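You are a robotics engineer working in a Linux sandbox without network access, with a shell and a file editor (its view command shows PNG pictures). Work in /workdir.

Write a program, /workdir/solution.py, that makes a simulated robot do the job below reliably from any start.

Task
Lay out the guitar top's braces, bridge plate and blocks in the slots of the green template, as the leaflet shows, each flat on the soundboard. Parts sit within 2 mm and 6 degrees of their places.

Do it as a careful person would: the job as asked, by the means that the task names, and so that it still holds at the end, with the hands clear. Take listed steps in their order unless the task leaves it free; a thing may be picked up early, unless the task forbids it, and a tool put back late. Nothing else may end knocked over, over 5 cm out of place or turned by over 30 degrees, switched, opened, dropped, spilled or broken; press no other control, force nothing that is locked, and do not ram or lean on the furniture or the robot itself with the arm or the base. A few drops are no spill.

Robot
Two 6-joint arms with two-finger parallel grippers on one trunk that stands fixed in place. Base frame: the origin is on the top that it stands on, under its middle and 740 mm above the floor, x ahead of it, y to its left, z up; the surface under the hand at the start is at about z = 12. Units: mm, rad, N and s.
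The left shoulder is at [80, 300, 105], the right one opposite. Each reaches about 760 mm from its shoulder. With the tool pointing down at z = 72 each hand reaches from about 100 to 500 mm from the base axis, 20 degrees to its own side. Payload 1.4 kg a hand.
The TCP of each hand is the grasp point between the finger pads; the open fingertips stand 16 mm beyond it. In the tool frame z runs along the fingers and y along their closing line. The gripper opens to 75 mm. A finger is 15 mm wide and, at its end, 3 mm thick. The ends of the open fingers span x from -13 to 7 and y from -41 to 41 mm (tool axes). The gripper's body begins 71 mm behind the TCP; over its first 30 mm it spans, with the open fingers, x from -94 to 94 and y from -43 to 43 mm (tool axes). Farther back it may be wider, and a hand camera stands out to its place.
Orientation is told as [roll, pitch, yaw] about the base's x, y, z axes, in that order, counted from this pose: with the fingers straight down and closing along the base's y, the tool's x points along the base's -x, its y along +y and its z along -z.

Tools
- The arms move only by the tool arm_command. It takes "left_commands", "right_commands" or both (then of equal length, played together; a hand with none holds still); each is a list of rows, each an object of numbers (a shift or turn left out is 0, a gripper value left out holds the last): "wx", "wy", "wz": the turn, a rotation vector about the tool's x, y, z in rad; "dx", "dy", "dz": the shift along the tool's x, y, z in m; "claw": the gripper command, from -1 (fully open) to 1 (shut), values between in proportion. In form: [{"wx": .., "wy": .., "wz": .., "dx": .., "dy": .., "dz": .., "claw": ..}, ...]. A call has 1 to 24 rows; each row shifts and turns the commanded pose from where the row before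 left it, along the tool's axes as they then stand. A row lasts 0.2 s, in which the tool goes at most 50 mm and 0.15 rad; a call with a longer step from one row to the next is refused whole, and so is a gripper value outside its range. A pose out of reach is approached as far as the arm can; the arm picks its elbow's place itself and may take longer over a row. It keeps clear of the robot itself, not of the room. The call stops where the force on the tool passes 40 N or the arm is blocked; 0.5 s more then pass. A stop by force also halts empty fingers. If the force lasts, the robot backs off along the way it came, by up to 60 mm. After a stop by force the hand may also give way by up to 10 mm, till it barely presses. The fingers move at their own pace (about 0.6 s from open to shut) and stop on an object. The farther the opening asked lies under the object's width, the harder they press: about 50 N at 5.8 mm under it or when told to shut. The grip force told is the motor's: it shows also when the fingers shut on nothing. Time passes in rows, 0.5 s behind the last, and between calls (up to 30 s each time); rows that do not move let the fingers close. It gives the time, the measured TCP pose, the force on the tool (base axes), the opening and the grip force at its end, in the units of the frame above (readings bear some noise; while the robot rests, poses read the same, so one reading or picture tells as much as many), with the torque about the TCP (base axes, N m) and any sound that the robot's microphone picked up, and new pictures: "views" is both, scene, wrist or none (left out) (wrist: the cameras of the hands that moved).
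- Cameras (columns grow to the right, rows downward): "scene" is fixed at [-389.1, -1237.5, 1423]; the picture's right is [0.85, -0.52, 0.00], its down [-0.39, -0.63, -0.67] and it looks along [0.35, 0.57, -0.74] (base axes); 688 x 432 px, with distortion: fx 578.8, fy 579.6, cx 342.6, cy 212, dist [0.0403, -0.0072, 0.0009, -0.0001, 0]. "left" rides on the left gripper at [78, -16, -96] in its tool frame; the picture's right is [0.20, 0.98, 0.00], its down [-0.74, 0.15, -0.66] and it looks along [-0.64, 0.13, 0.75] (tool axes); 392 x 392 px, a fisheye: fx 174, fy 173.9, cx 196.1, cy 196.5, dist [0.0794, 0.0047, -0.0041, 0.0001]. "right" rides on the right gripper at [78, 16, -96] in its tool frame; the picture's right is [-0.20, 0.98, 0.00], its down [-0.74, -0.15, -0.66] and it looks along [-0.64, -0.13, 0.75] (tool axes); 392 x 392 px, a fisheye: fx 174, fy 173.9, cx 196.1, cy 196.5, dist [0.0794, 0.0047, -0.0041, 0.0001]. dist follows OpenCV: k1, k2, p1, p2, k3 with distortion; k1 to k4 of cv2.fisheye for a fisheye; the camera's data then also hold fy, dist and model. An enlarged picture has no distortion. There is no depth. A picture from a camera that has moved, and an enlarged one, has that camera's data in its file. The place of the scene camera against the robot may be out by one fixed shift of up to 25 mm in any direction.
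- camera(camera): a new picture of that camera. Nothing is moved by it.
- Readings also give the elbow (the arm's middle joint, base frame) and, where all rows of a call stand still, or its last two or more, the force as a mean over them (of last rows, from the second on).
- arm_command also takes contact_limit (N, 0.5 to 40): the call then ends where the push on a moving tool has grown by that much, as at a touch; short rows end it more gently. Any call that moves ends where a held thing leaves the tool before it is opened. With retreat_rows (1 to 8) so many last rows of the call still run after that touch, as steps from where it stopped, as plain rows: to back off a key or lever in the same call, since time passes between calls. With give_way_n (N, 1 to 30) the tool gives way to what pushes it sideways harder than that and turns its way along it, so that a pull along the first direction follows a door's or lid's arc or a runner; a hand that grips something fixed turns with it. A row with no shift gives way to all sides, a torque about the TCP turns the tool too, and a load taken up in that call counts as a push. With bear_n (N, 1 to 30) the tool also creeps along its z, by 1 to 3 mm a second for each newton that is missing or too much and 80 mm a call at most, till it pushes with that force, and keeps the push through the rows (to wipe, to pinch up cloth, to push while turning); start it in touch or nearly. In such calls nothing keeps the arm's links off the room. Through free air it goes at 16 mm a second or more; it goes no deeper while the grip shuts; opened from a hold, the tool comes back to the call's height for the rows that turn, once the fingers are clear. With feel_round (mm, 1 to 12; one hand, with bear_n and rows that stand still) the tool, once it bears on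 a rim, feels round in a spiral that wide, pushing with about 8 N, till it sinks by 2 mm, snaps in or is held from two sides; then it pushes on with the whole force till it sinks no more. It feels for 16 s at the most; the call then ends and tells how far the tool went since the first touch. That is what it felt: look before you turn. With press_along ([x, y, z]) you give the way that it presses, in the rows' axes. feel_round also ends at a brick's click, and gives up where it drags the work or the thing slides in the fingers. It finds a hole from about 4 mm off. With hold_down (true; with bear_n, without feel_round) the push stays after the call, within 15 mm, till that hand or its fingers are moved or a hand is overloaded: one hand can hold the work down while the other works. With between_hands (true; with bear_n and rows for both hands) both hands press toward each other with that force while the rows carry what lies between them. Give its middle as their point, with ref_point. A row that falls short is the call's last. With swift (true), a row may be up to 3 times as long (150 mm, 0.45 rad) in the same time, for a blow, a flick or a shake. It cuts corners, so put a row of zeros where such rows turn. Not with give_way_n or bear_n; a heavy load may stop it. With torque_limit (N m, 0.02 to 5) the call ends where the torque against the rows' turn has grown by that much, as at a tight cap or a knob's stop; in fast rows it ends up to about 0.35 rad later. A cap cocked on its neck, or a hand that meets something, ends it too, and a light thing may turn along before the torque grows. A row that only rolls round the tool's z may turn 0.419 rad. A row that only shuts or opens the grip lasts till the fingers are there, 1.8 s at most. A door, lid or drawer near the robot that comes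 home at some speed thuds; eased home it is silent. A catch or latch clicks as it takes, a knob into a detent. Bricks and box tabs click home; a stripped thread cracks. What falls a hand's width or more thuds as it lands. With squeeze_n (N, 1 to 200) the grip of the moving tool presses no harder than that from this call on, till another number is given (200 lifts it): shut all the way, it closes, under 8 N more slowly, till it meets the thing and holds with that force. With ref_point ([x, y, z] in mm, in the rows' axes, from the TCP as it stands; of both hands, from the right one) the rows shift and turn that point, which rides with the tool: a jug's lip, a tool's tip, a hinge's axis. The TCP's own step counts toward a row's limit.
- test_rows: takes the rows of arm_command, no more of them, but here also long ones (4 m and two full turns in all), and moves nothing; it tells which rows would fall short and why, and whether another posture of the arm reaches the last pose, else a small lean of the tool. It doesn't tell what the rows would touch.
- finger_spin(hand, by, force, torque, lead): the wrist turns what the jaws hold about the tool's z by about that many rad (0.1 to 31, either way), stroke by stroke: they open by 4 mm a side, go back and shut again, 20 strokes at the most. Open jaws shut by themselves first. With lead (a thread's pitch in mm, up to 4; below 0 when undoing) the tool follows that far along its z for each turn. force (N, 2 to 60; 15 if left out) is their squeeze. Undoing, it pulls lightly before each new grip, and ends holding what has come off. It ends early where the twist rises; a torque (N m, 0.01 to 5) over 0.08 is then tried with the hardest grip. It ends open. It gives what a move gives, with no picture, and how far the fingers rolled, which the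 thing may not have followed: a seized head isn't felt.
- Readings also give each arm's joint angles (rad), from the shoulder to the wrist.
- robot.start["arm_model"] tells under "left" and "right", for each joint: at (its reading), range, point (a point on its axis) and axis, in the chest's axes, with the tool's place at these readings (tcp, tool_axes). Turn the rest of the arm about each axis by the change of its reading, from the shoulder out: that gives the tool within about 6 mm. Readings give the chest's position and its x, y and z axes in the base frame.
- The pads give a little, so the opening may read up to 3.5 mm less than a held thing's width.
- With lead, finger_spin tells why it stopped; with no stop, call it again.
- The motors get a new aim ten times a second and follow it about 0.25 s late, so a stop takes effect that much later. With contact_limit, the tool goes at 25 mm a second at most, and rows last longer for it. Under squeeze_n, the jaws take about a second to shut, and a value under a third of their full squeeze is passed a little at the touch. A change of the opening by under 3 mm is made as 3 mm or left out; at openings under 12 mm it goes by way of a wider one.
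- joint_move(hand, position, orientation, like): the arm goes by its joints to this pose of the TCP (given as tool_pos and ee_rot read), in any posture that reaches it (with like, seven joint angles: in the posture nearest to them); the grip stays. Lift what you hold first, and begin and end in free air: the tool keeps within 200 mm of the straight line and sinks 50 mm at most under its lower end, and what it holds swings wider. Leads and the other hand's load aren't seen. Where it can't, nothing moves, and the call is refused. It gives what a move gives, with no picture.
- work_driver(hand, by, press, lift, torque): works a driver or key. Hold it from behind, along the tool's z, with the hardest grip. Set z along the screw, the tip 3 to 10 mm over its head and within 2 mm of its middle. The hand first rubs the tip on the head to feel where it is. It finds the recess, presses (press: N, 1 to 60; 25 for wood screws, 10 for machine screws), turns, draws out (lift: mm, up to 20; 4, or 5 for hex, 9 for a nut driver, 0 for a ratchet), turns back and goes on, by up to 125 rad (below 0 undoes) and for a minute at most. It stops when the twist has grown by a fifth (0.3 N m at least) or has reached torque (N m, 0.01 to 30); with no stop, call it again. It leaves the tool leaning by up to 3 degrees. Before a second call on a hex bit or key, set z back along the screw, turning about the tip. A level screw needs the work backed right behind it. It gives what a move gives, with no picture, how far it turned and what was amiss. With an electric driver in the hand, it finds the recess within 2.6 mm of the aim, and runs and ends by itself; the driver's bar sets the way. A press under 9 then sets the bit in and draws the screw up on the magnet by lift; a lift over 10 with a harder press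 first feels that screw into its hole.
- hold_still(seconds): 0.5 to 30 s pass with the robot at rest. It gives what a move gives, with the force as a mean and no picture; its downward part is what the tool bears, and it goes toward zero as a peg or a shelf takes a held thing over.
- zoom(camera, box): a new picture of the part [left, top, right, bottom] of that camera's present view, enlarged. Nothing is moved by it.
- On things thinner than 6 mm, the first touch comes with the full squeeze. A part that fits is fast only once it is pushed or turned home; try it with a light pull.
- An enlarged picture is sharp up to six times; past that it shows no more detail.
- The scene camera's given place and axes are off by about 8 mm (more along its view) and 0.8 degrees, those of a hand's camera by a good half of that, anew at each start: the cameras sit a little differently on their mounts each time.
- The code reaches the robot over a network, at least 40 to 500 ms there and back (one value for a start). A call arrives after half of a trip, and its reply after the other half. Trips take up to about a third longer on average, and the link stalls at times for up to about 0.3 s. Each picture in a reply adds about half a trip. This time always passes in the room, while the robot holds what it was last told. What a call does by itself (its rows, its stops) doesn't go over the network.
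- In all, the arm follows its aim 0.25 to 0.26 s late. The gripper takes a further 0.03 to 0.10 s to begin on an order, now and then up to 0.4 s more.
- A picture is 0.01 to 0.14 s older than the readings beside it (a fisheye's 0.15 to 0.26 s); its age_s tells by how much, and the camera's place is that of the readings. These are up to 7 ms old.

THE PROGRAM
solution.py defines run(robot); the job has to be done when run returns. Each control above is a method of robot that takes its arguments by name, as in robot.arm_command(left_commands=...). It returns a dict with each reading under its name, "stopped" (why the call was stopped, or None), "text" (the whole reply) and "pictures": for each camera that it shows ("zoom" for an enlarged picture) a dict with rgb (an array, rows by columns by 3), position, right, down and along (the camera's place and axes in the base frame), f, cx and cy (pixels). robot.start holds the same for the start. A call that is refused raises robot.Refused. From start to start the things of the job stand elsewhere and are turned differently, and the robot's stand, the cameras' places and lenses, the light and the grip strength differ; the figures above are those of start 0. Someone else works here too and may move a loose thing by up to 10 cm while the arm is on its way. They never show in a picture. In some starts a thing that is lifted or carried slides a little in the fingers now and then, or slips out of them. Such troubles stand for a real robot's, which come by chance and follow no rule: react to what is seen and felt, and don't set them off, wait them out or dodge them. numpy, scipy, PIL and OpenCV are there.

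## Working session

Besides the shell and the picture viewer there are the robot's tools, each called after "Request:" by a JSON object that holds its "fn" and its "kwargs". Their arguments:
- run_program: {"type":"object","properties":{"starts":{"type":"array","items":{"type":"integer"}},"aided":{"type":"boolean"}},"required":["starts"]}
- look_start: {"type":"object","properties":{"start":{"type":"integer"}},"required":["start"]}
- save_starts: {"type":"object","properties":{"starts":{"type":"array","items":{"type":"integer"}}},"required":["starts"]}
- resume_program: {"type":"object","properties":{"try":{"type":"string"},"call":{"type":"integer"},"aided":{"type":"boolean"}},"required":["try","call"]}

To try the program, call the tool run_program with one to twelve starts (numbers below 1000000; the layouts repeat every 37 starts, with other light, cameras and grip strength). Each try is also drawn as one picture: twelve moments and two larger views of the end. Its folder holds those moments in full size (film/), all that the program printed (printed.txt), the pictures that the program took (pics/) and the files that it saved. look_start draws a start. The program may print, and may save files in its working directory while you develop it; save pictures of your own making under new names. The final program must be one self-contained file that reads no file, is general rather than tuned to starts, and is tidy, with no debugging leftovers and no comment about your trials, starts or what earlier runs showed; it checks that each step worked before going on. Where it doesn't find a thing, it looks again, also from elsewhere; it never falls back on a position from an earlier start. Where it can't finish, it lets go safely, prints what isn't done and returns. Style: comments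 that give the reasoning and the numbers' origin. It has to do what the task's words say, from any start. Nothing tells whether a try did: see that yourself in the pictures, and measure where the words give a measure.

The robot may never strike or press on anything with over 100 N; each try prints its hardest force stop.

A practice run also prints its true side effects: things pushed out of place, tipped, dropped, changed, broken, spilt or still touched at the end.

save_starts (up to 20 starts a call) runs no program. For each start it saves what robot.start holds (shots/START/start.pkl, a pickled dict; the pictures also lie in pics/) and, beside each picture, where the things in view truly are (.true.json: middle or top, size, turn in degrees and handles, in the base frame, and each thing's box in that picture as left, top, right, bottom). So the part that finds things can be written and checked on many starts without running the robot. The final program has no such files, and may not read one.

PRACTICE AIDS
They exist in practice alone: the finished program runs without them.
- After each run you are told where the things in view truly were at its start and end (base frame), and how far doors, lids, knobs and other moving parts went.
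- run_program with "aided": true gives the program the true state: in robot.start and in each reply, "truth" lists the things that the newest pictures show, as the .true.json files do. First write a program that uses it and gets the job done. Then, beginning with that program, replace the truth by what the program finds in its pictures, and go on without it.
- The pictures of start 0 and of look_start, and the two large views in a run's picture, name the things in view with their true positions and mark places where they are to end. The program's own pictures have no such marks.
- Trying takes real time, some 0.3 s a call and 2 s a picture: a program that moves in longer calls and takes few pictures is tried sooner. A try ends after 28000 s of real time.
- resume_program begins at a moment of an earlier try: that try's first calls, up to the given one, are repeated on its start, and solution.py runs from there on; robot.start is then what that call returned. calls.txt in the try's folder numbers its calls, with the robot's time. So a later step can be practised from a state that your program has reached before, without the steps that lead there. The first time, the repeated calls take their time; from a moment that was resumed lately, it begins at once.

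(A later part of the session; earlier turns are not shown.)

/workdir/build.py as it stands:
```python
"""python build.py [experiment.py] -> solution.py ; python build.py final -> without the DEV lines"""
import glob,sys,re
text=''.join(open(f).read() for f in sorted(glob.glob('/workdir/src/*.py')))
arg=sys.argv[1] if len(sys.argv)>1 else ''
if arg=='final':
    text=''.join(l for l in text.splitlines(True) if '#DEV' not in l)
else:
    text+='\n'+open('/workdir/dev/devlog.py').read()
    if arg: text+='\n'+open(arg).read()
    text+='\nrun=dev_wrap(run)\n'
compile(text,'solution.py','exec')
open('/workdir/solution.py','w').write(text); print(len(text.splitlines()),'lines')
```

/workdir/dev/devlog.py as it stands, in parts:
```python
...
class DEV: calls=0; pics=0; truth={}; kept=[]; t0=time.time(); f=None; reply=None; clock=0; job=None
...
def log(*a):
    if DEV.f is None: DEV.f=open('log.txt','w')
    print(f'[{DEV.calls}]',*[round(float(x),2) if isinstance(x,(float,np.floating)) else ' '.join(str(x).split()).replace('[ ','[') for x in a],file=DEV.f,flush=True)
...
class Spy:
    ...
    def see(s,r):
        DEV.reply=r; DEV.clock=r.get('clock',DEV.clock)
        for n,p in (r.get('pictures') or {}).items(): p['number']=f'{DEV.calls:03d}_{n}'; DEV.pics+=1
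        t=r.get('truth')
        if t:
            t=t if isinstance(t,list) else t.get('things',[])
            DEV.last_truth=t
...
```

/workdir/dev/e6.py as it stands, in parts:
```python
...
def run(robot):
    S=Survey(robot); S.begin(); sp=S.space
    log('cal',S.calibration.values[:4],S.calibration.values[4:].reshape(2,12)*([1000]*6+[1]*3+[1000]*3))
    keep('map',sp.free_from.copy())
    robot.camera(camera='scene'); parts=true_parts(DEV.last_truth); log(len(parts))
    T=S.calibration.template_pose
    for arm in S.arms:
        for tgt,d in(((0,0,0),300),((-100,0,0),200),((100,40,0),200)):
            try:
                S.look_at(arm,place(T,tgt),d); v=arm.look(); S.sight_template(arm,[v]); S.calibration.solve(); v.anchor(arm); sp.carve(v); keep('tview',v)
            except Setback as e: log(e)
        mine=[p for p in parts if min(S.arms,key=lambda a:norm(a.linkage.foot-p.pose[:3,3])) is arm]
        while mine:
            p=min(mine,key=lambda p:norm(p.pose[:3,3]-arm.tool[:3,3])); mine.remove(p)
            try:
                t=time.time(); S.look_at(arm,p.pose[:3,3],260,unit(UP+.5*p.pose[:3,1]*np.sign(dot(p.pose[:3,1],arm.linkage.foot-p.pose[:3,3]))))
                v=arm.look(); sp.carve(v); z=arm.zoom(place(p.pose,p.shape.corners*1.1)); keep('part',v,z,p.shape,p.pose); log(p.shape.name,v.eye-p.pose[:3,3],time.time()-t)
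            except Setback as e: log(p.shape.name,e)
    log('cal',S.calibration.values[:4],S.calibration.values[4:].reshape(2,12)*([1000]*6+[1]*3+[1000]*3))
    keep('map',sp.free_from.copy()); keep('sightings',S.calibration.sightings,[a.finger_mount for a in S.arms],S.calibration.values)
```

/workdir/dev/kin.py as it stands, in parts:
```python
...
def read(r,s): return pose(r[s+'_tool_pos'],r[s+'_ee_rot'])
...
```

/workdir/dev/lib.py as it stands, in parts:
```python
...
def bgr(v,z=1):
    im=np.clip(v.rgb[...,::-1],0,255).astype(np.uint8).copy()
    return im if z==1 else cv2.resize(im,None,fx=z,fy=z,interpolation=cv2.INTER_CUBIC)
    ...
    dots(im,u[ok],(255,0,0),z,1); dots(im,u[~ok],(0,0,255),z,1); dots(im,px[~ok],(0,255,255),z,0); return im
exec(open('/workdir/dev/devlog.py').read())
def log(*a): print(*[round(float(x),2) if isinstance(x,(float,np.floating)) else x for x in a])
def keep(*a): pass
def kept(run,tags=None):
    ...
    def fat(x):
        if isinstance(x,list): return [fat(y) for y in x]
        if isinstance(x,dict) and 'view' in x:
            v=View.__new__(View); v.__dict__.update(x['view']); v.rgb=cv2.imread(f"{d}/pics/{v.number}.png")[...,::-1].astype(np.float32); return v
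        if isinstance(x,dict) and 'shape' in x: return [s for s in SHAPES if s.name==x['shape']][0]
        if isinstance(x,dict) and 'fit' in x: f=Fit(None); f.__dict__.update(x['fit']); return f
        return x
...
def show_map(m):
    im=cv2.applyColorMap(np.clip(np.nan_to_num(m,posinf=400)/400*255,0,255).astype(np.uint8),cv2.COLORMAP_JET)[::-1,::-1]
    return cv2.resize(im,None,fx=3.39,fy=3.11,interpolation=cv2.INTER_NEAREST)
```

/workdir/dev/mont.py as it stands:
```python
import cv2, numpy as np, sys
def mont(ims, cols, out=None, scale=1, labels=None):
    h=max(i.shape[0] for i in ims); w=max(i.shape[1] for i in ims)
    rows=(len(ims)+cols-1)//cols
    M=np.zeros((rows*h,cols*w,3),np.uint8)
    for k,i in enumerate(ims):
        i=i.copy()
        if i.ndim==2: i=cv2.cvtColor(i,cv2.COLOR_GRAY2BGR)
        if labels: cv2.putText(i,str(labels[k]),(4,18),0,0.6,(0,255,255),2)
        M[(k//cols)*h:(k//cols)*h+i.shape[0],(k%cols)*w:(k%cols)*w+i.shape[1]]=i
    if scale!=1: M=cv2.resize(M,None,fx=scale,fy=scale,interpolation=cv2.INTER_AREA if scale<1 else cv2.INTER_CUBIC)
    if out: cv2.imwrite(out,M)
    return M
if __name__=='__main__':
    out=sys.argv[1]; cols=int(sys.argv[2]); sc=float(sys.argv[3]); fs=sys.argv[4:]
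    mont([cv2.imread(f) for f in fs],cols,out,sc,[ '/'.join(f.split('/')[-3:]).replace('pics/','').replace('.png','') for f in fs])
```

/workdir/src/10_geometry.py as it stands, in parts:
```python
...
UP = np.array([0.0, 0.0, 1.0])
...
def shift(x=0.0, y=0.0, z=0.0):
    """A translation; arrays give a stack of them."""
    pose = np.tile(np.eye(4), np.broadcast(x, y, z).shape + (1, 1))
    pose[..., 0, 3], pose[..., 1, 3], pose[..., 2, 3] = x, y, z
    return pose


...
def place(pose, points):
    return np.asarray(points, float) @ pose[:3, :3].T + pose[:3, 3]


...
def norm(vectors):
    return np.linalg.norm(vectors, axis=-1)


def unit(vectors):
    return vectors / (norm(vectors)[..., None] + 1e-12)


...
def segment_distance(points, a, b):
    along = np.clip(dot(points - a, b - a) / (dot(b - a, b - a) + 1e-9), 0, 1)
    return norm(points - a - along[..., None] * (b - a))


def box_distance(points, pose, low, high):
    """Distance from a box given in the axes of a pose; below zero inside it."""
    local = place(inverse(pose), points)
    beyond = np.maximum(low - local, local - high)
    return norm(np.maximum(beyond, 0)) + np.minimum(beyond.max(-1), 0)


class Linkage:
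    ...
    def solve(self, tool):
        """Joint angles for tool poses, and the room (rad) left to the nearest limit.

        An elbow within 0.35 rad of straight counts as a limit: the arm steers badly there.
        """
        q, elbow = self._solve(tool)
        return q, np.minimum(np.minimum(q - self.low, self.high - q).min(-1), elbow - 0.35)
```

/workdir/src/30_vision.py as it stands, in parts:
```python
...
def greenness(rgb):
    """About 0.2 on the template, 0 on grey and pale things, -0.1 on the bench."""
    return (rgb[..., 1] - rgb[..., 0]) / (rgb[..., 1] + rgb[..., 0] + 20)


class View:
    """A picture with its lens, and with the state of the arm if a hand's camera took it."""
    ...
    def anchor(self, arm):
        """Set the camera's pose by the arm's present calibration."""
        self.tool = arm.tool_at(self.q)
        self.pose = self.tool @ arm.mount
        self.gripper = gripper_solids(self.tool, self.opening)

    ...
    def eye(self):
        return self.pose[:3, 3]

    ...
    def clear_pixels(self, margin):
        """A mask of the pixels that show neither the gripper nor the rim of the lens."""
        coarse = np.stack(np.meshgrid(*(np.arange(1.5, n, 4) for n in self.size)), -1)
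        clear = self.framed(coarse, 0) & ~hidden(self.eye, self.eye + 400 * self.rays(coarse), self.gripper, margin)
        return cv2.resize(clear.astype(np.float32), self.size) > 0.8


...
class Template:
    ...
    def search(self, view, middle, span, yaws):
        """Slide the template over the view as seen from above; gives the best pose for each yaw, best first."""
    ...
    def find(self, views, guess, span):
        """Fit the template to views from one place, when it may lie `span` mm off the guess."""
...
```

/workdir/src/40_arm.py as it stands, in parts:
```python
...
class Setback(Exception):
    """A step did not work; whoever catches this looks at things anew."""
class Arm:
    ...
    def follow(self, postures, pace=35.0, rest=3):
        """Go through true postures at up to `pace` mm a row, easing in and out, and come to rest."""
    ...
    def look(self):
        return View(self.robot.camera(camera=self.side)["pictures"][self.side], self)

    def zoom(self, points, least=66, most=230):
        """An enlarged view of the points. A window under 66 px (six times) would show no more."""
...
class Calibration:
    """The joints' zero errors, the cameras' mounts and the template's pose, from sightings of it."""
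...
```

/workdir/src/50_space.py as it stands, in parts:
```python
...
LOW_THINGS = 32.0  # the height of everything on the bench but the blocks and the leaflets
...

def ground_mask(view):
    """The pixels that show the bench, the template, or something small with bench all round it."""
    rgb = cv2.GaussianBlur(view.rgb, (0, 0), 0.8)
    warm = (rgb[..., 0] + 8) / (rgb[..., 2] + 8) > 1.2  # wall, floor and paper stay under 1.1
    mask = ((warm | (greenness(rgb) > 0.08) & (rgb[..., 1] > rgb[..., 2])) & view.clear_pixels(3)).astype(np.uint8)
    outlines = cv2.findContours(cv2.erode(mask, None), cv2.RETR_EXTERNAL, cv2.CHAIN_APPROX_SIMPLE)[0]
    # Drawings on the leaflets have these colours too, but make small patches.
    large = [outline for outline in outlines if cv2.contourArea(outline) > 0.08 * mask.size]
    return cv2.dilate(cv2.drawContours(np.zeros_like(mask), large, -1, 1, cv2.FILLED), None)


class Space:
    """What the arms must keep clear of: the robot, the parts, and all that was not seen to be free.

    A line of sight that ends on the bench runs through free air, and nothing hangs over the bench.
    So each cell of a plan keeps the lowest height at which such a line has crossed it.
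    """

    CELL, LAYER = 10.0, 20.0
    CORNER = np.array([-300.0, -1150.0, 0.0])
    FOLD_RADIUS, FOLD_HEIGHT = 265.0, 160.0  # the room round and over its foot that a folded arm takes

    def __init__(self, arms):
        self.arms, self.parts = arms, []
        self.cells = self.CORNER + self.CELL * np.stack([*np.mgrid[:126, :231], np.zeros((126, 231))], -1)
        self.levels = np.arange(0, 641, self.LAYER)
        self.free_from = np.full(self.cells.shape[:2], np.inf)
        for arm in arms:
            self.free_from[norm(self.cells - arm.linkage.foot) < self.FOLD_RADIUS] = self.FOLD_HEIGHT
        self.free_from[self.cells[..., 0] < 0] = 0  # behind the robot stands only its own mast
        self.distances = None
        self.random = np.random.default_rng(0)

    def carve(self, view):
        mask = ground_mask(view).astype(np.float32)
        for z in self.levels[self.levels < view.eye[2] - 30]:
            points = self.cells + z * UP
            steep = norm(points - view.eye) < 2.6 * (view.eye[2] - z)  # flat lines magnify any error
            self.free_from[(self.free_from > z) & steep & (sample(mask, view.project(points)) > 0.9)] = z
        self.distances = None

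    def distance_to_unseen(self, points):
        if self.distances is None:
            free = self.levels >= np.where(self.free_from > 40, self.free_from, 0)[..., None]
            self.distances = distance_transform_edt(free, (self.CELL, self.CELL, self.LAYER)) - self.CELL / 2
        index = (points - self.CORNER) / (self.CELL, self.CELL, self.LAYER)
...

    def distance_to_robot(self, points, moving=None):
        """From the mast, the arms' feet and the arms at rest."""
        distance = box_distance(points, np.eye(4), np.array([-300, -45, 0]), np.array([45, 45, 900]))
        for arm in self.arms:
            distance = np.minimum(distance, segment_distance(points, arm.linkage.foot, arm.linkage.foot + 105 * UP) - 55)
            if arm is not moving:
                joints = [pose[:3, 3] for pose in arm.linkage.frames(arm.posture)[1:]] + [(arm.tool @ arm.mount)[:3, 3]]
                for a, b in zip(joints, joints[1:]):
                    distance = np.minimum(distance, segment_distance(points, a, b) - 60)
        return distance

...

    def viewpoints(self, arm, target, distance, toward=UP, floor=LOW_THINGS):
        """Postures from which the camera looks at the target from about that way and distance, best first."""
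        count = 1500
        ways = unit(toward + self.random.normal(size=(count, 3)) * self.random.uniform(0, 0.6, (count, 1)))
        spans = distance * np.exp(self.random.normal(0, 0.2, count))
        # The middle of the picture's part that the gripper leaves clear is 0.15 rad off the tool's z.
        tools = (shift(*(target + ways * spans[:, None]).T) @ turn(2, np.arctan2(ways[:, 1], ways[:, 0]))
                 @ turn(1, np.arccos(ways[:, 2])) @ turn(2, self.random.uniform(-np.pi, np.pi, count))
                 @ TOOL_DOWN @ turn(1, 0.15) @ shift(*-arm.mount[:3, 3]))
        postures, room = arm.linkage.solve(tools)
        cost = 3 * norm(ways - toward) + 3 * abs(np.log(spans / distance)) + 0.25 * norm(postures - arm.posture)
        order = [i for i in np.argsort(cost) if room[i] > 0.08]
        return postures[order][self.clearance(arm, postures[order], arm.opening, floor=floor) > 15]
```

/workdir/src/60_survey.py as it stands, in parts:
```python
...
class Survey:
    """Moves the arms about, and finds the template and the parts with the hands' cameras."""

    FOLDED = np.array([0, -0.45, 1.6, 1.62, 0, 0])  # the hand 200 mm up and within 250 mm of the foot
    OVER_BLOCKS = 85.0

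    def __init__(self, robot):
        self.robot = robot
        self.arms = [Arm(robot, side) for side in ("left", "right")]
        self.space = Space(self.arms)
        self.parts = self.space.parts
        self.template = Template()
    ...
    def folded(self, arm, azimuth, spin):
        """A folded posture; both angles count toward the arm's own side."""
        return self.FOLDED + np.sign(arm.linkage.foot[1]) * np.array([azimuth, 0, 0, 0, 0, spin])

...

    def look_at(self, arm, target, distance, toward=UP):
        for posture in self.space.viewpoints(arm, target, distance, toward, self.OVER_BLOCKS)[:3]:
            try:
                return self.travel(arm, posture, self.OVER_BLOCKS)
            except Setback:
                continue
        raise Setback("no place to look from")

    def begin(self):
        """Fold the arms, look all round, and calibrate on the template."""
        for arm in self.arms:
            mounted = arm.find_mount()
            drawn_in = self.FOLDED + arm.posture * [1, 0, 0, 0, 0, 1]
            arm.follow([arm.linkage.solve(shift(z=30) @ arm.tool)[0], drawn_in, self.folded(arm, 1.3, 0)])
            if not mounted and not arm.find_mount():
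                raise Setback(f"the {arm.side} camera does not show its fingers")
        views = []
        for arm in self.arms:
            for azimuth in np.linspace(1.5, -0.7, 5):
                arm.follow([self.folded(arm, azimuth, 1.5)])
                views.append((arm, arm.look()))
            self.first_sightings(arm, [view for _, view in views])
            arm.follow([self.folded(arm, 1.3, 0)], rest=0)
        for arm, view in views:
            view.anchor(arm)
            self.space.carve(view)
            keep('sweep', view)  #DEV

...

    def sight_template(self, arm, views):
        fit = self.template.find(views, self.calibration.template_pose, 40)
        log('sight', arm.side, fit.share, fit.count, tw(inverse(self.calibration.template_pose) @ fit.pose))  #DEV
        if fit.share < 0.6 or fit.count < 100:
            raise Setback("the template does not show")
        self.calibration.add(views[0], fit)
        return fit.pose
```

View /workdir/view/a.png

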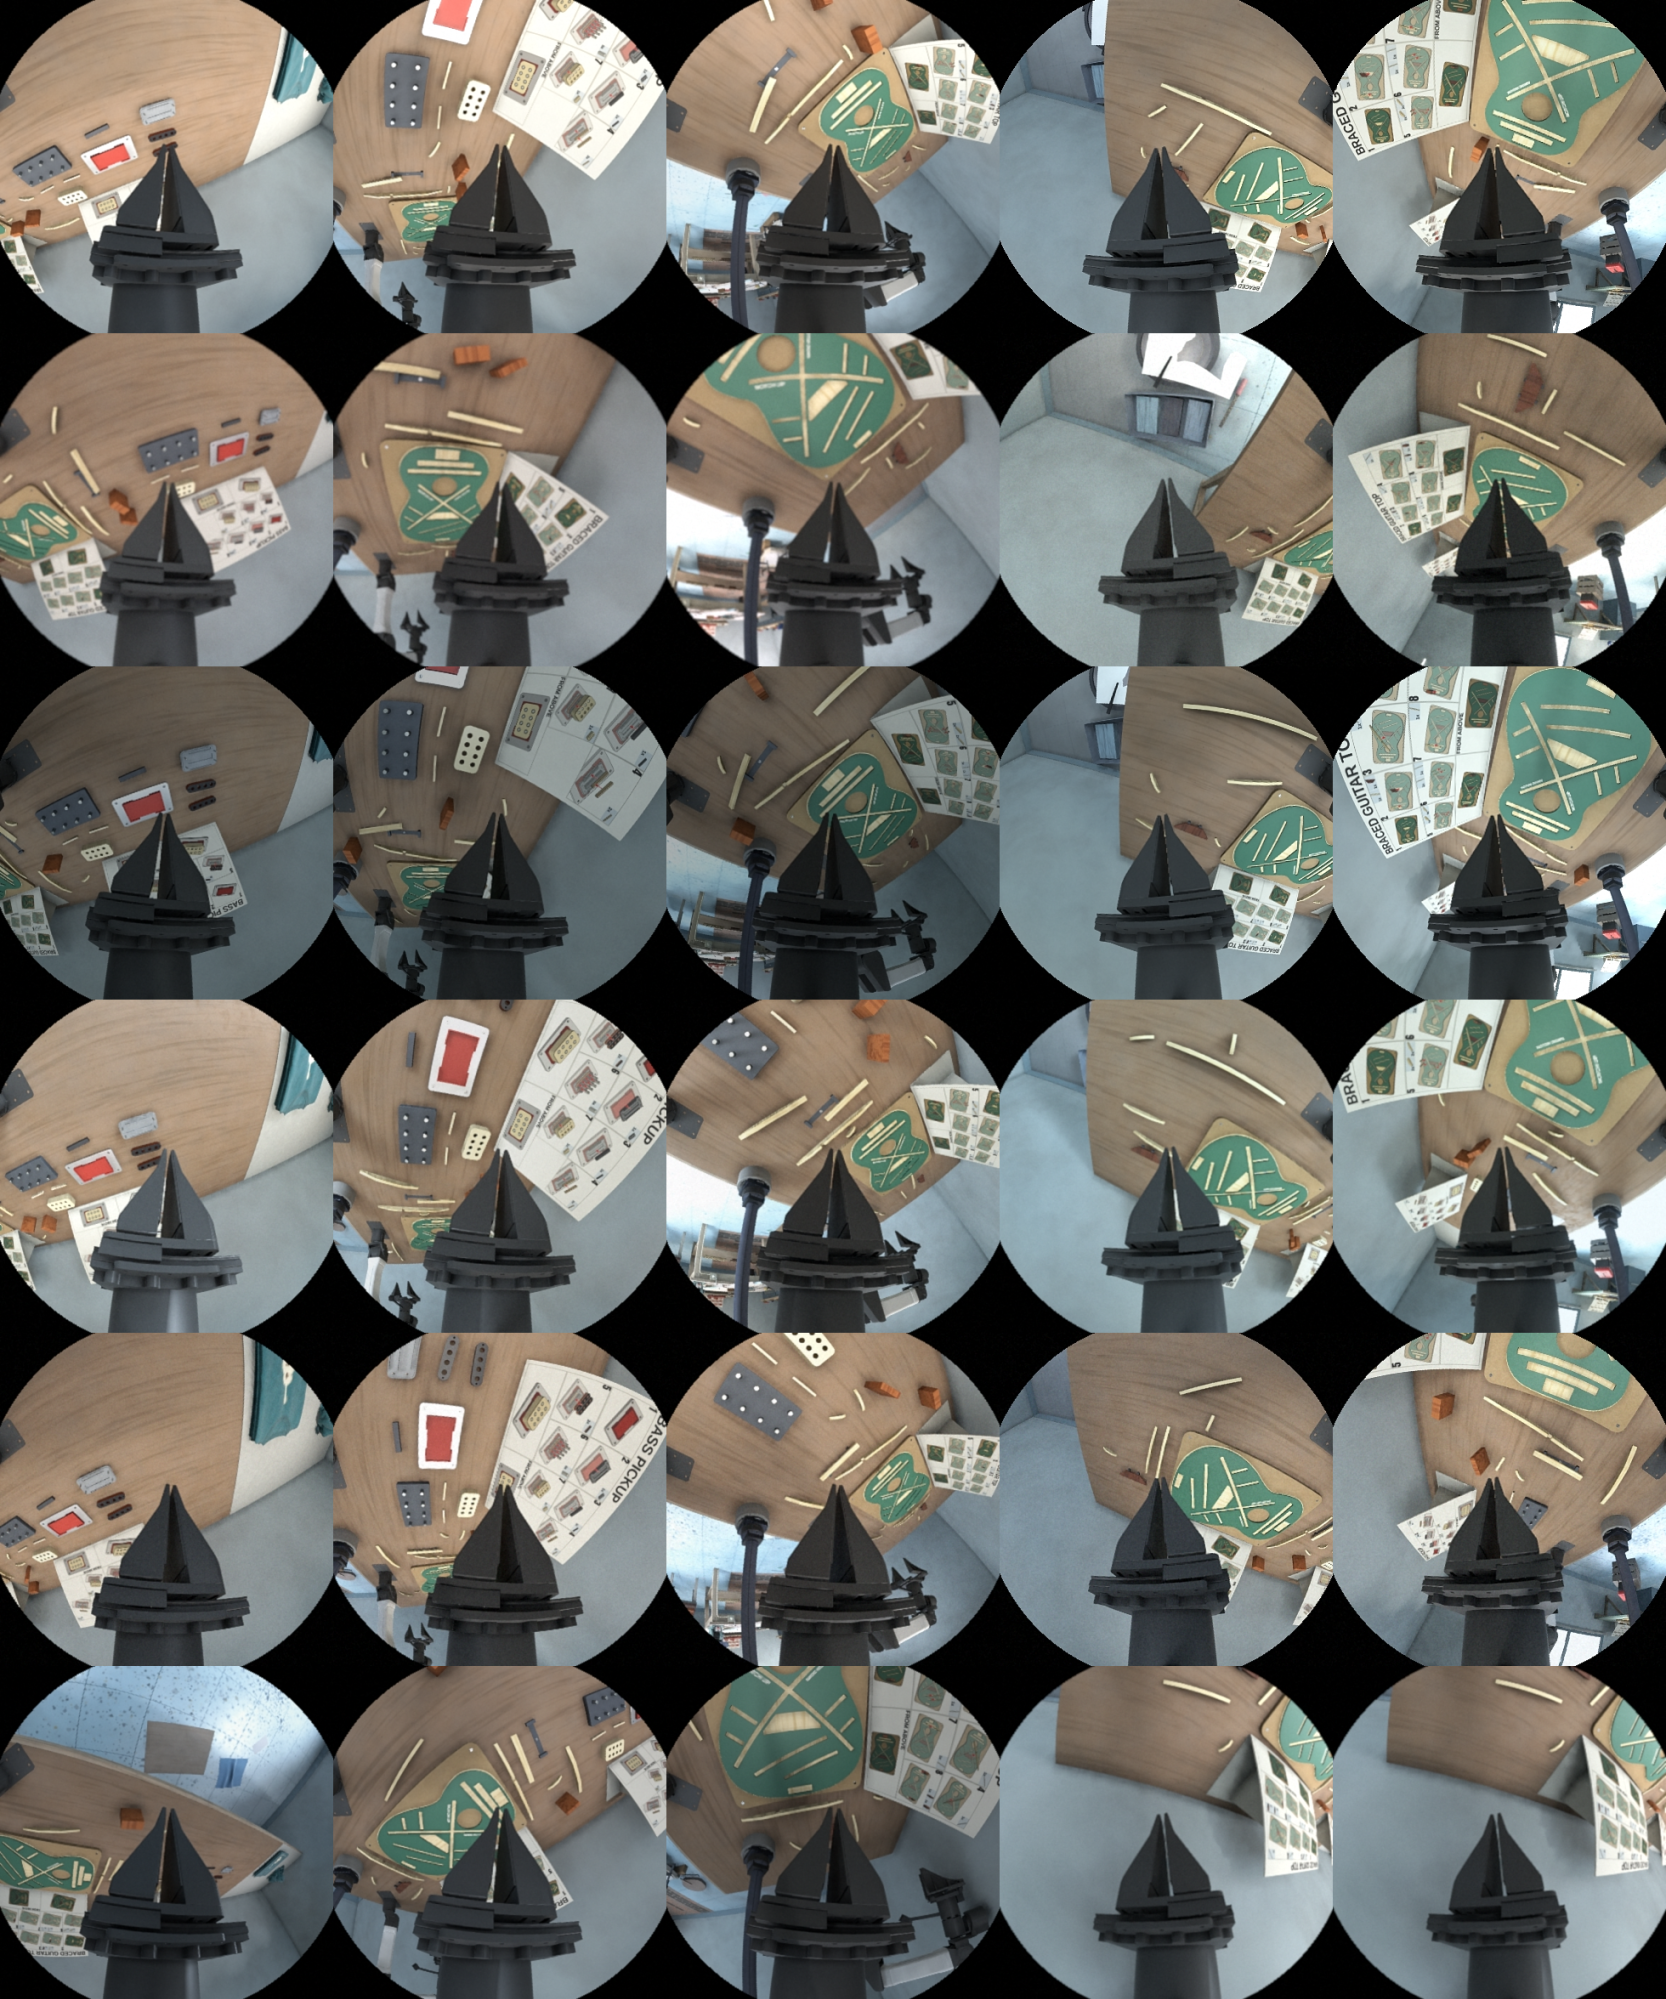

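```bash
cd /workdir/runs; rm ../view/a.png; ls 011_start4/pics | grep png | tr '\n' ' '; sed -n 1,8p 011_start4/calls.txt; df -h /workdir | tail -1
```

```text
000_left.png 000_right.png 000_scene.png 002_zoom.png 004_zoom.png 007_zoom.png 011_zoom.png 013_zoom.png 016_zoom.png 020_left.png 023_left.png 025_left.png 028_left.png 030_left.png 031_scene.png 033_zoom.png 036_zoom.png 038_zoom.png 041_zoom.png 044_zoom.png 046_zoom.png 050_zoom.png 053_zoom.png 055_zoom.png 058_zoom.png 062_zoom.png 065_zoom.png 067_zoom.png 070_zoom.png 074_zoom.png 077_zoom.png 079_zoom.png 082_zoom.png 086_zoom.png 088_zoom.png 091_zoom.png 093_zoom.png 1 1.3 s arm_command
2 1.7 s zoom
3 3.5 s arm_command
4 3.9 s zoom
5 5.7 s arm_command
6 6.0 s zoom
7 11.8 s arm_command
8 13.2 s arm_command
/dev/vda        252G  2.1G   80G   3% /
```

```bash
cd /workdir/dev; python - <<'E'
p='devlog.py'; s=open(p).read()
s=s.replace("p['number']=f'{DEV.calls:03d}_{n}'; DEV.pics+=1","p['number']=f'{DEV.calls:03d}_{n}'; DEV.pics+=1; os.makedirs('my',exist_ok=True); cv2.imwrite('my/'+p['number']+'.png',p['rgb'][...,::-1])")
open(p,'w').write(s)
p='lib.py'; s=open(p).read(); s=s.replace("{d}/pics/","{d}/my/"); open(p,'w').write(s)
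import glob,os,shutil
for d in glob.glob('../runs/011*'):
    os.makedirs(d+'/my',exist_ok=True)
    ns=[int(l.split()[0]) for l in open(d+'/calls.txt') if l.split()[-1] in('zoom','camera')]
    fs=sorted(f for f in glob.glob(d+'/pics/*.png') if '/000_' not in f); print(len(ns),len(fs))
    for n,f in zip(ns,fs): shutil.copy(f,f'{d}/my/{n:03d}_'+f.split('_')[-1])
E
cat > v1.py <<'E'
from lib import *
a=mont([cv2.imread(f'../runs/011_start4/my/{n:03d}_zoom.png') for n in(27,29,31,33)],4)
K=kept('011_start1')
b=np.hstack([cv2.resize(show_map(k[2]),(784,392)) for k in K if k[0]=='map'])
ims=[]
for k in [k for k in K if k[0]=='sweep'][1:9]:
    im=bgr(k[2]); cv2.drawContours(im,cv2.findContours(ground_mask(k[2]),0,1)[0],-1,(0,0,255),1); ims.append(im)
cv2.imwrite('../view/a.png',cv2.resize(np.vstack([a,b,mont(ims,4)]),None,fx=.8,fy=.8,interpolation=cv2.INTER_AREA))
E
python v1.py
```

```text
56 56
34 34
```

View /workdir/view/a.png

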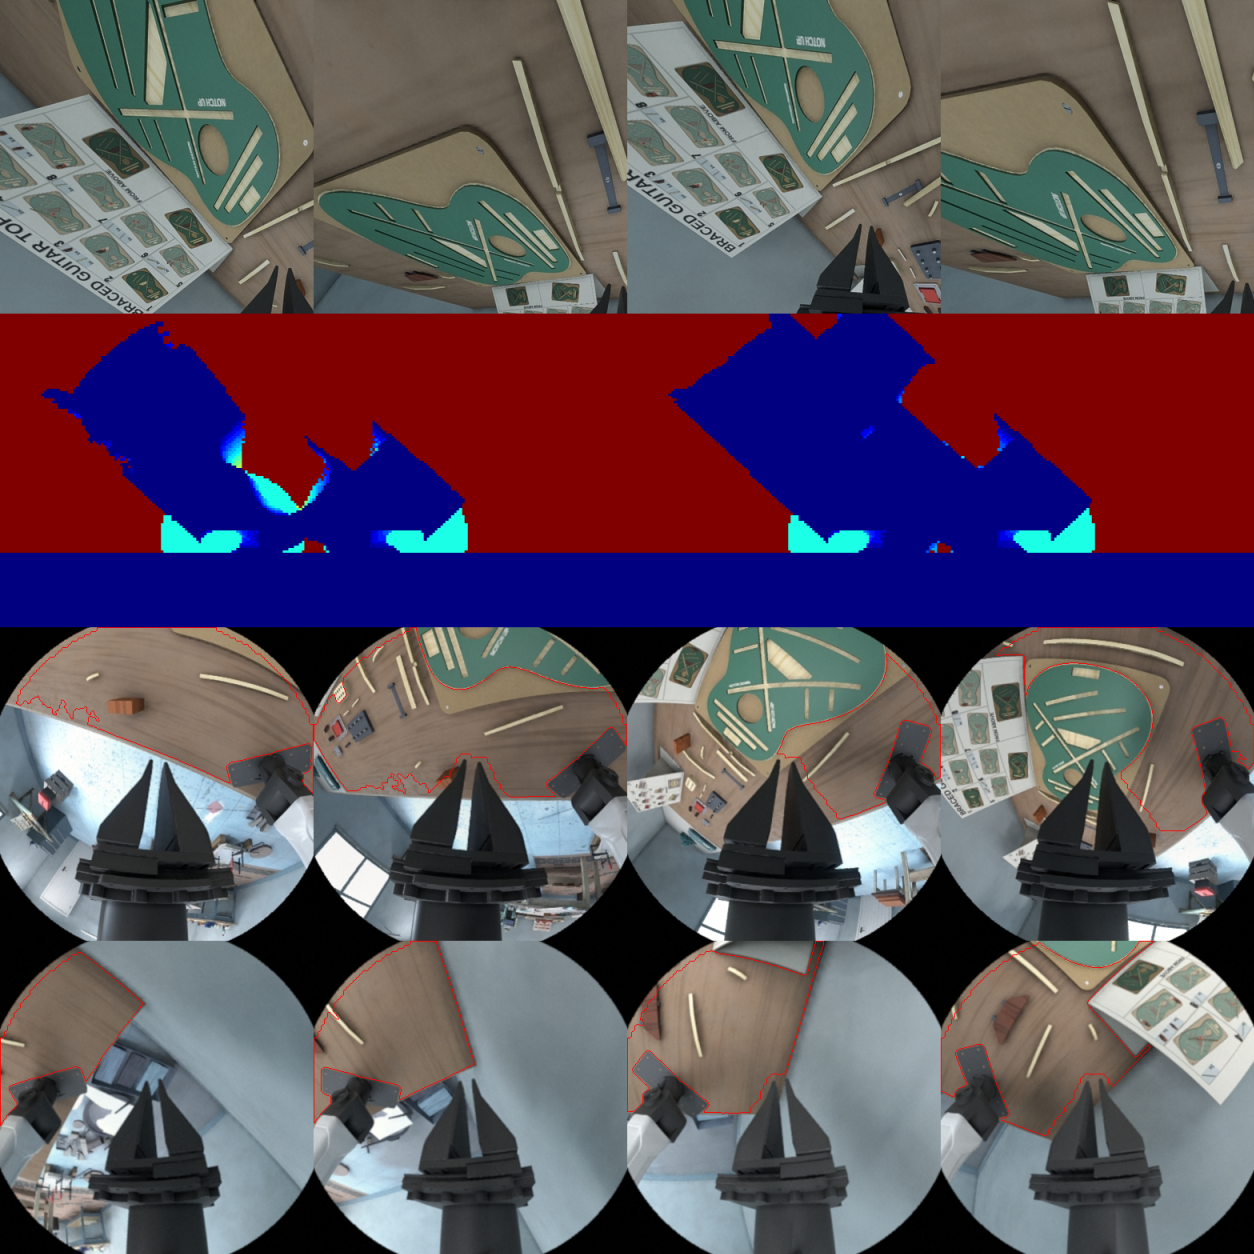

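```bash
cd /workdir; python - <<'E'
p='src/50_space.py'; s=open(p).read()
a=s.index("def ground_mask"); b=s.index("class Space")
s=s[:a]+'''def ground_mask(view, doubt=0.0):
    """The pixels that show the bench, the template, or something small with bench all round it.

    Those within `doubt` (rad) of anything else are left out.
    """
    rgb, clear = cv2.GaussianBlur(view.rgb, (0, 0), 0.8), view.clear_pixels(3)
    warm = (rgb[..., :2].max(-1) + 8) / (rgb[..., 2] + 8) > 1.18  # wall, floor and paper stay under 1.1
    mask = ((warm | (greenness(rgb) > 0.08) & (rgb[..., 1] > rgb[..., 2])) & clear).astype(np.uint8)
    outlines = cv2.findContours(cv2.erode(mask, None), cv2.RETR_EXTERNAL, cv2.CHAIN_APPROX_SIMPLE)[0]
    # Drawings on the leaflets have these colours too, but make small patches.
    large = [outline for outline in outlines if cv2.contourArea(outline) > 0.08 * mask.size]
    mask = cv2.dilate(cv2.drawContours(np.zeros_like(mask), large, -1, 1, cv2.FILLED), None) > 0
    return mask & (distance_transform_edt(mask | ~clear) > doubt * view.focal[0])


'''+s[b:]
a=s.index("        self.free_from = np.full"); b=s.index("        for z in self.levels[")
s=s[:a]+'''        self.random = np.random.default_rng(0)
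        self.forget()

    def forget(self):
        self.free_from = np.full(self.cells.shape[:2], np.inf)
        for arm in self.arms:
            self.free_from[norm(self.cells - arm.linkage.foot) < self.FOLD_RADIUS] = self.FOLD_HEIGHT
        # The robot's base has its own model, and behind it there is only the open room.
        self.free_from[(self.distance_to_base(self.cells) < 40) | (self.cells[..., 0] < 0)] = 0
        self.distances = None

    def carve(self, view, doubt=0.0):
        mask = ground_mask(view, doubt).astype(np.float32)
'''+s[b:]
a=s.index("    def distance_to_robot"); b=s.index("                joints = [pose")
s=s[:a]+'''    def distance_to_base(self, points):
        """From the mast, and from the arms' feet with their plates (sizes from pictures)."""
        distances = [box_distance(points, np.eye(4), (-300, -45, 0), (45, 45, 900))]
        for foot in (arm.linkage.foot for arm in self.arms):
            distances += [segment_distance(points, foot, foot + 105 * UP) - 55,
                          box_distance(points, shift(*foot), (-37, -101, 0), (37, 101, 22))]
        return np.minimum.reduce(distances)

    def distance_to_robot(self, points, moving):
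        distance = self.distance_to_base(points)
        for arm in self.arms:
            if arm is not moving:
'''+s[b:]
s=s.replace("265.0, 160.0","265.0, 240.0")
open(p,'w').write(s)
p='src/60_survey.py'; s=open(p).read()
s=s.replace("np.array([0, -0.45, 1.6, 1.62, 0, 0])  # the hand 200 mm up and within 250 mm of the foot","np.array([0, -0.55, 1.35, 1.68, 0, 0])  # the hand 300 mm up and within 240 mm of the foot")
a=s.index("        views = []\n        for arm in self.arms:\n            for azimuth"); b=s.index("    def sight_template")
s=s[:a]+'''        sweep = []
        for arm in self.arms:
            for azimuth in np.linspace(1.5, -0.9, 5):
                arm.follow([self.folded(arm, azimuth, 1.5)])
                sweep.append((arm, arm.look()))
                self.space.carve(sweep[-1][1], doubt=0.08)  # an uncalibrated hand is some degrees off
            arm.follow([self.folded(arm, 1.3, 0)], rest=0)
        scene = View(self.robot.camera(camera="scene")["pictures"]["scene"])
        for view in [scene, *sorted((view for _, view in sweep), key=lambda v: -(greenness(v.rgb) > 0.15).sum())[:3]]:
            if self.calibrate(self.template.search(view, (300, 0), 600, np.radians(np.arange(0, 360, 4)))[0]):
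                break
        else:
            raise Setback("the template was not found")
        self.space.forget()
        for arm, view in sweep:
            view.anchor(arm)
            self.space.carve(view)
            keep('sweep', view)  #DEV

    def calibrate(self, guess):
        """Sight the template with both arms from several sides. Tells whether it is where guessed."""
        self.calibration = Calibration(self.arms, guess)
        for arm in sorted(self.arms, key=lambda a: norm(a.linkage.foot - guess[:3, 3])):
            inward = unit(arm.linkage.foot - guess[:3, 3])
            for distance, slant, spin in ((350, 0.5, 0), (240, 0.3, 1.5), (300, 0.9, -1.5), (220, 0.3, 0)):
                pose = self.calibration.template_pose
                try:
                    self.look_at(arm, place(pose, (20, 0, 0)), distance, unit(UP + slant * inward), spin)
                    self.sight_template([arm.zoom(place(pose, self.template.points), least=150)], 150)
                    self.calibration.solve()
                except Setback as setback:
                    log(setback)  #DEV
                    continue
            if not self.calibration.sightings[arm.side]:
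                return False
        return True

'''+s[b:]
s=s.replace("""    def sight_template(self, arm, views):
        fit = self.template.find(views, self.calibration.template_pose, 40)
        log('sight', arm.side,""","""    def sight_template(self, views, span=40):
        fit = self.template.find(views, self.calibration.template_pose, span)
        keep('sight', views, fit)  #DEV
        log('sight', views[0].side,""")
s=s.replace("""toward=UP):
        for posture in self.space.viewpoints(arm, target, distance, toward, self.OVER_BLOCKS)[:3]:""","""toward=UP, spin=None):
        for posture in self.space.viewpoints(arm, target, distance, toward, spin, self.OVER_BLOCKS)[:3]:""")
open(p,'w').write(s)
p='src/50_space.py'; s=open(p).read()
s=s.replace("def viewpoints(self, arm, target, distance, toward=UP, floor=LOW_THINGS):","def viewpoints(self, arm, target, distance, toward, spin, floor):")
s=s.replace("""        order = [i for i in np.argsort(cost)""","""        if spin is not None:
            cost += abs(postures[:, 5] - spin)
        order = [i for i in np.argsort(cost)""")
s=s.replace("self.random.normal(0, 0.2, count))","self.random.normal(0.1, 0.3, count))").replace("count = 1500","count = 3000")
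open(p,'w').write(s)
p='dev/e6.py'; s=open(p).read()
s=s.replace("S.sight_template(arm,[v])","S.sight_template([v])").replace("((0,0,0),300),((-100,0,0),200),((100,40,0),200)","((-100,0,0),220),((100,40,0),220)")
open(p,'w').write(s)
E
python build.py dev/e6.py
```

```text
1071 lines
```

Request:
{"fn": "run_program", "kwargs": {"starts": [4,36,32,19], "aided": true}}

```text
start 4: the program ran to its end; ended at 209 s after 105 calls; force stops 0; side effects: none; picture: runs/012_start4/film.png
truly, at the start (base frame, mm): lower cross brace middle [260.0, 55.0, 8.0], turned -13.0 degrees; upper cross brace middle [40.0, -531.0, 8.0], turned 102.0 degrees; transverse bar middle [475.0, 121.0, 8.0], turned 3.0 degrees; flat brace middle [160.0, 154.0, 7.0], turned 12.0 degrees; long tone bar middle [430.0, -649.0, 7.0], turned -99.0 degrees; short tone bar middle [163.0, -464.0, 7.0], turned 115.0 degrees; long finger brace middle [507.0, 254.0, 6.0], turned 115.0 degrees; short finger brace middle [174.0, 207.0, 6.0], turned -130.0 degrees; long finger brace middle [265.0, -690.0, 6.0], turned -145.0 degrees; short finger brace middle [385.0, -453.0, 6.0], turned 51.0 degrees; bridge plate middle [369.0, -547.0, 10.0], turned 0.0 degrees; neck block middle [60.0, 84.0, 29.0], turned 0.0 degrees; end block middle [347.0, 237.0, 33.0], turned -17.0 degrees; pickup cover middle [379.0, 390.0, 12.0], turned -95.0 degrees; maple spacer middle [309.0, 335.0, 5.0], turned -87.0 degrees; pole piece middle [249.0, 325.0, 19.0], turned -90.0 degrees
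truly, at the end (base frame, mm): lower cross brace middle [260.0, 55.0, 8.0], turned -13.0 degrees; upper cross brace middle [40.0, -531.0, 8.0], turned 102.0 degrees; transverse bar middle [475.0, 121.0, 8.0], turned 3.0 degrees; flat brace middle [160.0, 154.0, 7.0], turned 12.0 degrees; long tone bar middle [430.0, -649.0, 7.0], turned -99.0 degrees; short tone bar middle [163.0, -464.0, 7.0], turned 115.0 degrees; long finger brace middle [507.0, 254.0, 6.0], turned 115.0 degrees; short finger brace middle [174.0, 207.0, 6.0], turned -130.0 degrees; long finger brace middle [265.0, -690.0, 6.0], turned -145.0 degrees; short finger brace middle [385.0, -453.0, 6.0], turned 51.0 degrees; bridge plate middle [369.0, -547.0, 10.0], turned 0.0 degrees; neck block middle [60.0, 84.0, 29.0], turned 0.0 degrees; end block middle [347.0, 237.0, 33.0], turned -17.0 degrees; maple spacer middle [309.0, 435.0, 5.0], turned -93.0 degrees; maple spacer middle [309.0, 335.0, 5.0], turned -87.0 degrees; pickup cover middle [379.0, 390.0, 12.0], turned -95.0 degrees

start 36: the program ran to its end; ended at 39 s after 37 calls; force stops 0; side effects: none; picture: runs/012_start36/film.png
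truly, at the start (base frame, mm): lower cross brace middle [370.0, -172.0, 8.0], turned -12.0 degrees; upper cross brace middle [345.0, -707.0, 8.0], turned -1.0 degrees; transverse bar middle [126.0, -144.0, 8.0], turned -77.0 degrees; flat brace middle [281.0, -106.0, 11.0], turned -5.0 degrees; long tone bar middle [301.0, -743.0, 7.0], turned -5.0 degrees; short tone bar middle [87.0, -640.0, 7.0], turned 121.0 degrees; long finger brace middle [428.0, -28.0, 6.0], turned 76.0 degrees; short finger brace middle [362.0, -17.0, 6.0], turned 141.0 degrees; long finger brace middle [351.0, -894.0, 6.0], turned -107.0 degrees; short finger brace middle [164.0, -612.0, 6.0], turned -3.0 degrees; bridge plate middle [419.0, -797.0, 10.0], turned 0.0 degrees; neck block middle [608.0, -162.0, 29.0], turned 172.0 degrees; end block middle [479.0, -35.0, 33.0], turned 27.0 degrees; maple spacer middle [359.0, 185.0, 5.0], turned -93.0 degrees; pole piece middle [299.0, 195.0, 19.0], turned -90.0 degrees; leaflet middle [588.0, 330.0, 133.0], turned -90.0 degrees
truly, at the end (base frame, mm): lower cross brace middle [370.0, -172.0, 8.0], turned -12.0 degrees; upper cross brace middle [345.0, -707.0, 8.0], turned -1.0 degrees; transverse bar middle [126.0, -144.0, 8.0], turned -77.0 degrees; flat brace middle [281.0, -106.0, 11.0], turned -5.0 degrees; long tone bar middle [301.0, -743.0, 7.0], turned -5.0 degrees; short tone bar middle [87.0, -640.0, 7.0], turned 121.0 degrees; long finger brace middle [428.0, -28.0, 6.0], turned 76.0 degrees; short finger brace middle [362.0, -17.0, 6.0], turned 141.0 degrees; long finger brace middle [351.0, -894.0, 6.0], turned -107.0 degrees; short finger brace middle [164.0, -612.0, 6.0], turned -3.0 degrees; bridge plate middle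 [419.0, -797.0, 10.0], turned 0.0 degrees; neck block middle [608.0, -162.0, 29.0], turned 172.0 degrees; end block middle [479.0, -35.0, 33.0], turned 27.0 degrees; wound coil middle [394.0, 495.0, 6.0], turned -86.0 degrees; wound coil middle [334.0, 495.0, 6.0], turned -94.0 degrees; bar magnet middle [247.0, 330.0, 5.0], turned -86.0 degrees
Traceback (most recent call last):
  File "solution.py", line 1037, in wrapped
    try: fn(Spy(robot))
         ~~^^^^^^^^^^^^
  File "solution.py", line 1051, in run
    S=Survey(robot); S.begin(); sp=S.space
                     ~~~~~~~^^
  File "solution.py", line 966, in begin
    raise Setback("the template was not found")
<run_path>.Setback: the template was not found

start 32: the program ran to its end; ended at 159 s after 70 calls; force stops 1, the hardest at 51 N; side effects: none; picture: runs/012_start32/film.png
truly, at the start (base frame, mm): lower cross brace middle [350.0, 331.0, 8.0], turned -5.0 degrees; upper cross brace middle [446.0, -157.0, 8.0], turned 179.0 degrees; transverse bar middle [439.0, 373.0, 8.0], turned -3.0 degrees; flat brace middle [245.0, 457.0, 7.0], turned -4.0 degrees; long tone bar middle [231.0, -201.0, 7.0], turned 3.0 degrees; short tone bar middle [482.0, -330.0, 7.0], turned -4.0 degrees; short finger brace middle [149.0, 257.0, 6.0], turned 93.0 degrees; long finger brace middle [375.0, -241.0, 6.0], turned -95.0 degrees; short finger brace middle [533.0, -211.0, 6.0], turned -73.0 degrees; bridge plate middle [419.0, -247.0, 10.0], turned 0.0 degrees; neck block middle [361.0, 497.0, 29.0], turned 111.0 degrees; end block middle [432.0, 496.0, 33.0], turned -45.0 degrees; leaflet middle [624.0, 103.0, 133.0], turned -86.0 degrees; pole piece middle [299.0, 625.0, 19.0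], turned -90.0 degrees; maple spacer middle [359.0, 635.0, 5.0], turned -87.0 degrees; pole piece middle [254.0, 625.0, 19.0], turned -90.0 degrees
truly, at the end (base frame, mm): lower cross brace middle [350.0, 331.0, 8.0], turned -5.0 degrees; upper cross brace middle [429.0, -159.0, 4.0], turned 179.0 degrees; transverse bar middle [439.0, 373.0, 8.0], turned -3.0 degrees; flat brace middle [245.0, 457.0, 7.0], turned -4.0 degrees; long tone bar middle [231.0, -201.0, 7.0], turned 3.0 degrees; short tone bar middle [482.0, -330.0, 7.0], turned -4.0 degrees; long finger brace middle [97.0, 463.0, 6.0], turned 145.0 degrees; short finger brace middle [149.0, 257.0, 6.0], turned 93.0 degrees; long finger brace middle [375.0, -241.0, 6.0], turned -95.0 degrees; short finger brace middle [533.0, -211.0, 6.0], turned -73.0 degrees; bridge plate middle [419.0, -247.0, 10.0], turned 0.0 degrees; neck block middle [361.0, 497.0, 29.0], turned 111.0 degrees; end block middle [432.0, 496.0, 33.0], turned -45.0 degrees; leaflet middle [641.0, 108.0, 133.0], turned -88.0 degrees
Traceback (most recent call last):
  File "solution.py", line 1037, in wrapped
    try: fn(Spy(robot))
         ~~^^^^^^^^^^^^
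  File "solution.py", line 1051, in run
    S=Survey(robot); S.begin(); sp=S.space
                     ~~~~~~~^^
  File "solution.py", line 966, in begin
    raise Setback("the template was not found")
<run_path>.Setback: the template was not found

start 19: the program ran to its end; ended at 57 s after 39 calls; force stops 0; side effects: none; picture: runs/012_start19/film.png
truly, at the start (base frame, mm): lower cross brace middle [257.0, -2.0, 8.0], turned 1.0 degrees; upper cross brace middle [181.0, -550.0, 8.0], turned 87.0 degrees; transverse bar middle [580.0, 165.0, 8.0], turned 86.0 degrees; flat brace middle [194.0, 65.0, 8.0], turned 17.0 degrees; long tone bar middle [508.0, -604.0, 7.0], turned -63.0 degrees; short tone bar middle [296.0, -589.0, 7.0], turned -16.0 degrees; long finger brace middle [357.0, 186.0, 6.0], turned 64.0 degrees; short finger brace middle [418.0, 5.0, 6.0], turned -93.0 degrees; long finger brace middle [244.0, -688.0, 6.0], turned 137.0 degrees; short finger brace middle [397.0, -706.0, 6.0], turned -158.0 degrees; bridge plate middle [424.0, -594.0, 10.0], turned -2.0 degrees; neck block middle [463.0, 10.0, 29.0], turned -8.0 degrees; end block middle [434.0, 144.0, 33.0], turned -24.0 degrees; pickup cover middle [429.0, 340.0, 12.0], turned -95.0 degrees; maple spacer middle [359.0, 285.0, 5.0], turned -87.0 degrees; pole piece middle [299.0, 315.0, 19.0], turned -90.0 degrees
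truly, at the end (base frame, mm): lower cross brace middle [257.0, -2.0, 8.0], turned 1.0 degrees; upper cross brace middle [181.0, -550.0, 8.0], turned 87.0 degrees; transverse bar middle [580.0, 165.0, 8.0], turned 86.0 degrees; flat brace middle [194.0, 65.0, 8.0], turned 17.0 degrees; long tone bar middle [508.0, -604.0, 7.0], turned -63.0 degrees; short tone bar middle [296.0, -589.0, 7.0], turned -16.0 degrees; long finger brace middle [357.0, 186.0, 6.0], turned 64.0 degrees; short finger brace middle [418.0, 5.0, 6.0], turned -93.0 degrees; long finger brace middle [244.0, -688.0, 6.0], turned 137.0 degrees; short finger brace middle [397.0, -706.0, 6.0], turned -158.0 degrees; bridge plate middle [424.0, -594.0, 10.0], turned -2.0 degrees; neck block middle [463.0, 10.0, 29.0], turned -8.0 degrees; end block middle [434.0, 144.0, 33.0], turned -24.0 degrees; leaflet middle [623.0, -263.0, 133.0], turned -88.0 degrees; pole piece middle [254.0, 395.0, 19.0], turned -90.0 degrees; bar magnet middle [247.0, 530.0, 5.0], turned -86.0 degrees
Traceback (most recent call last):
  File "solution.py", line 1037, in wrapped
    try: fn(Spy(robot))
         ~~^^^^^^^^^^^^
  File "solution.py", line 1051, in run
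    S=Survey(robot); S.begin(); sp=S.space
                     ~~~~~~~^^
  File "solution.py", line 966, in begin
    raise Setback("the template was not found")
<run_path>.Setback: the template was not found
```

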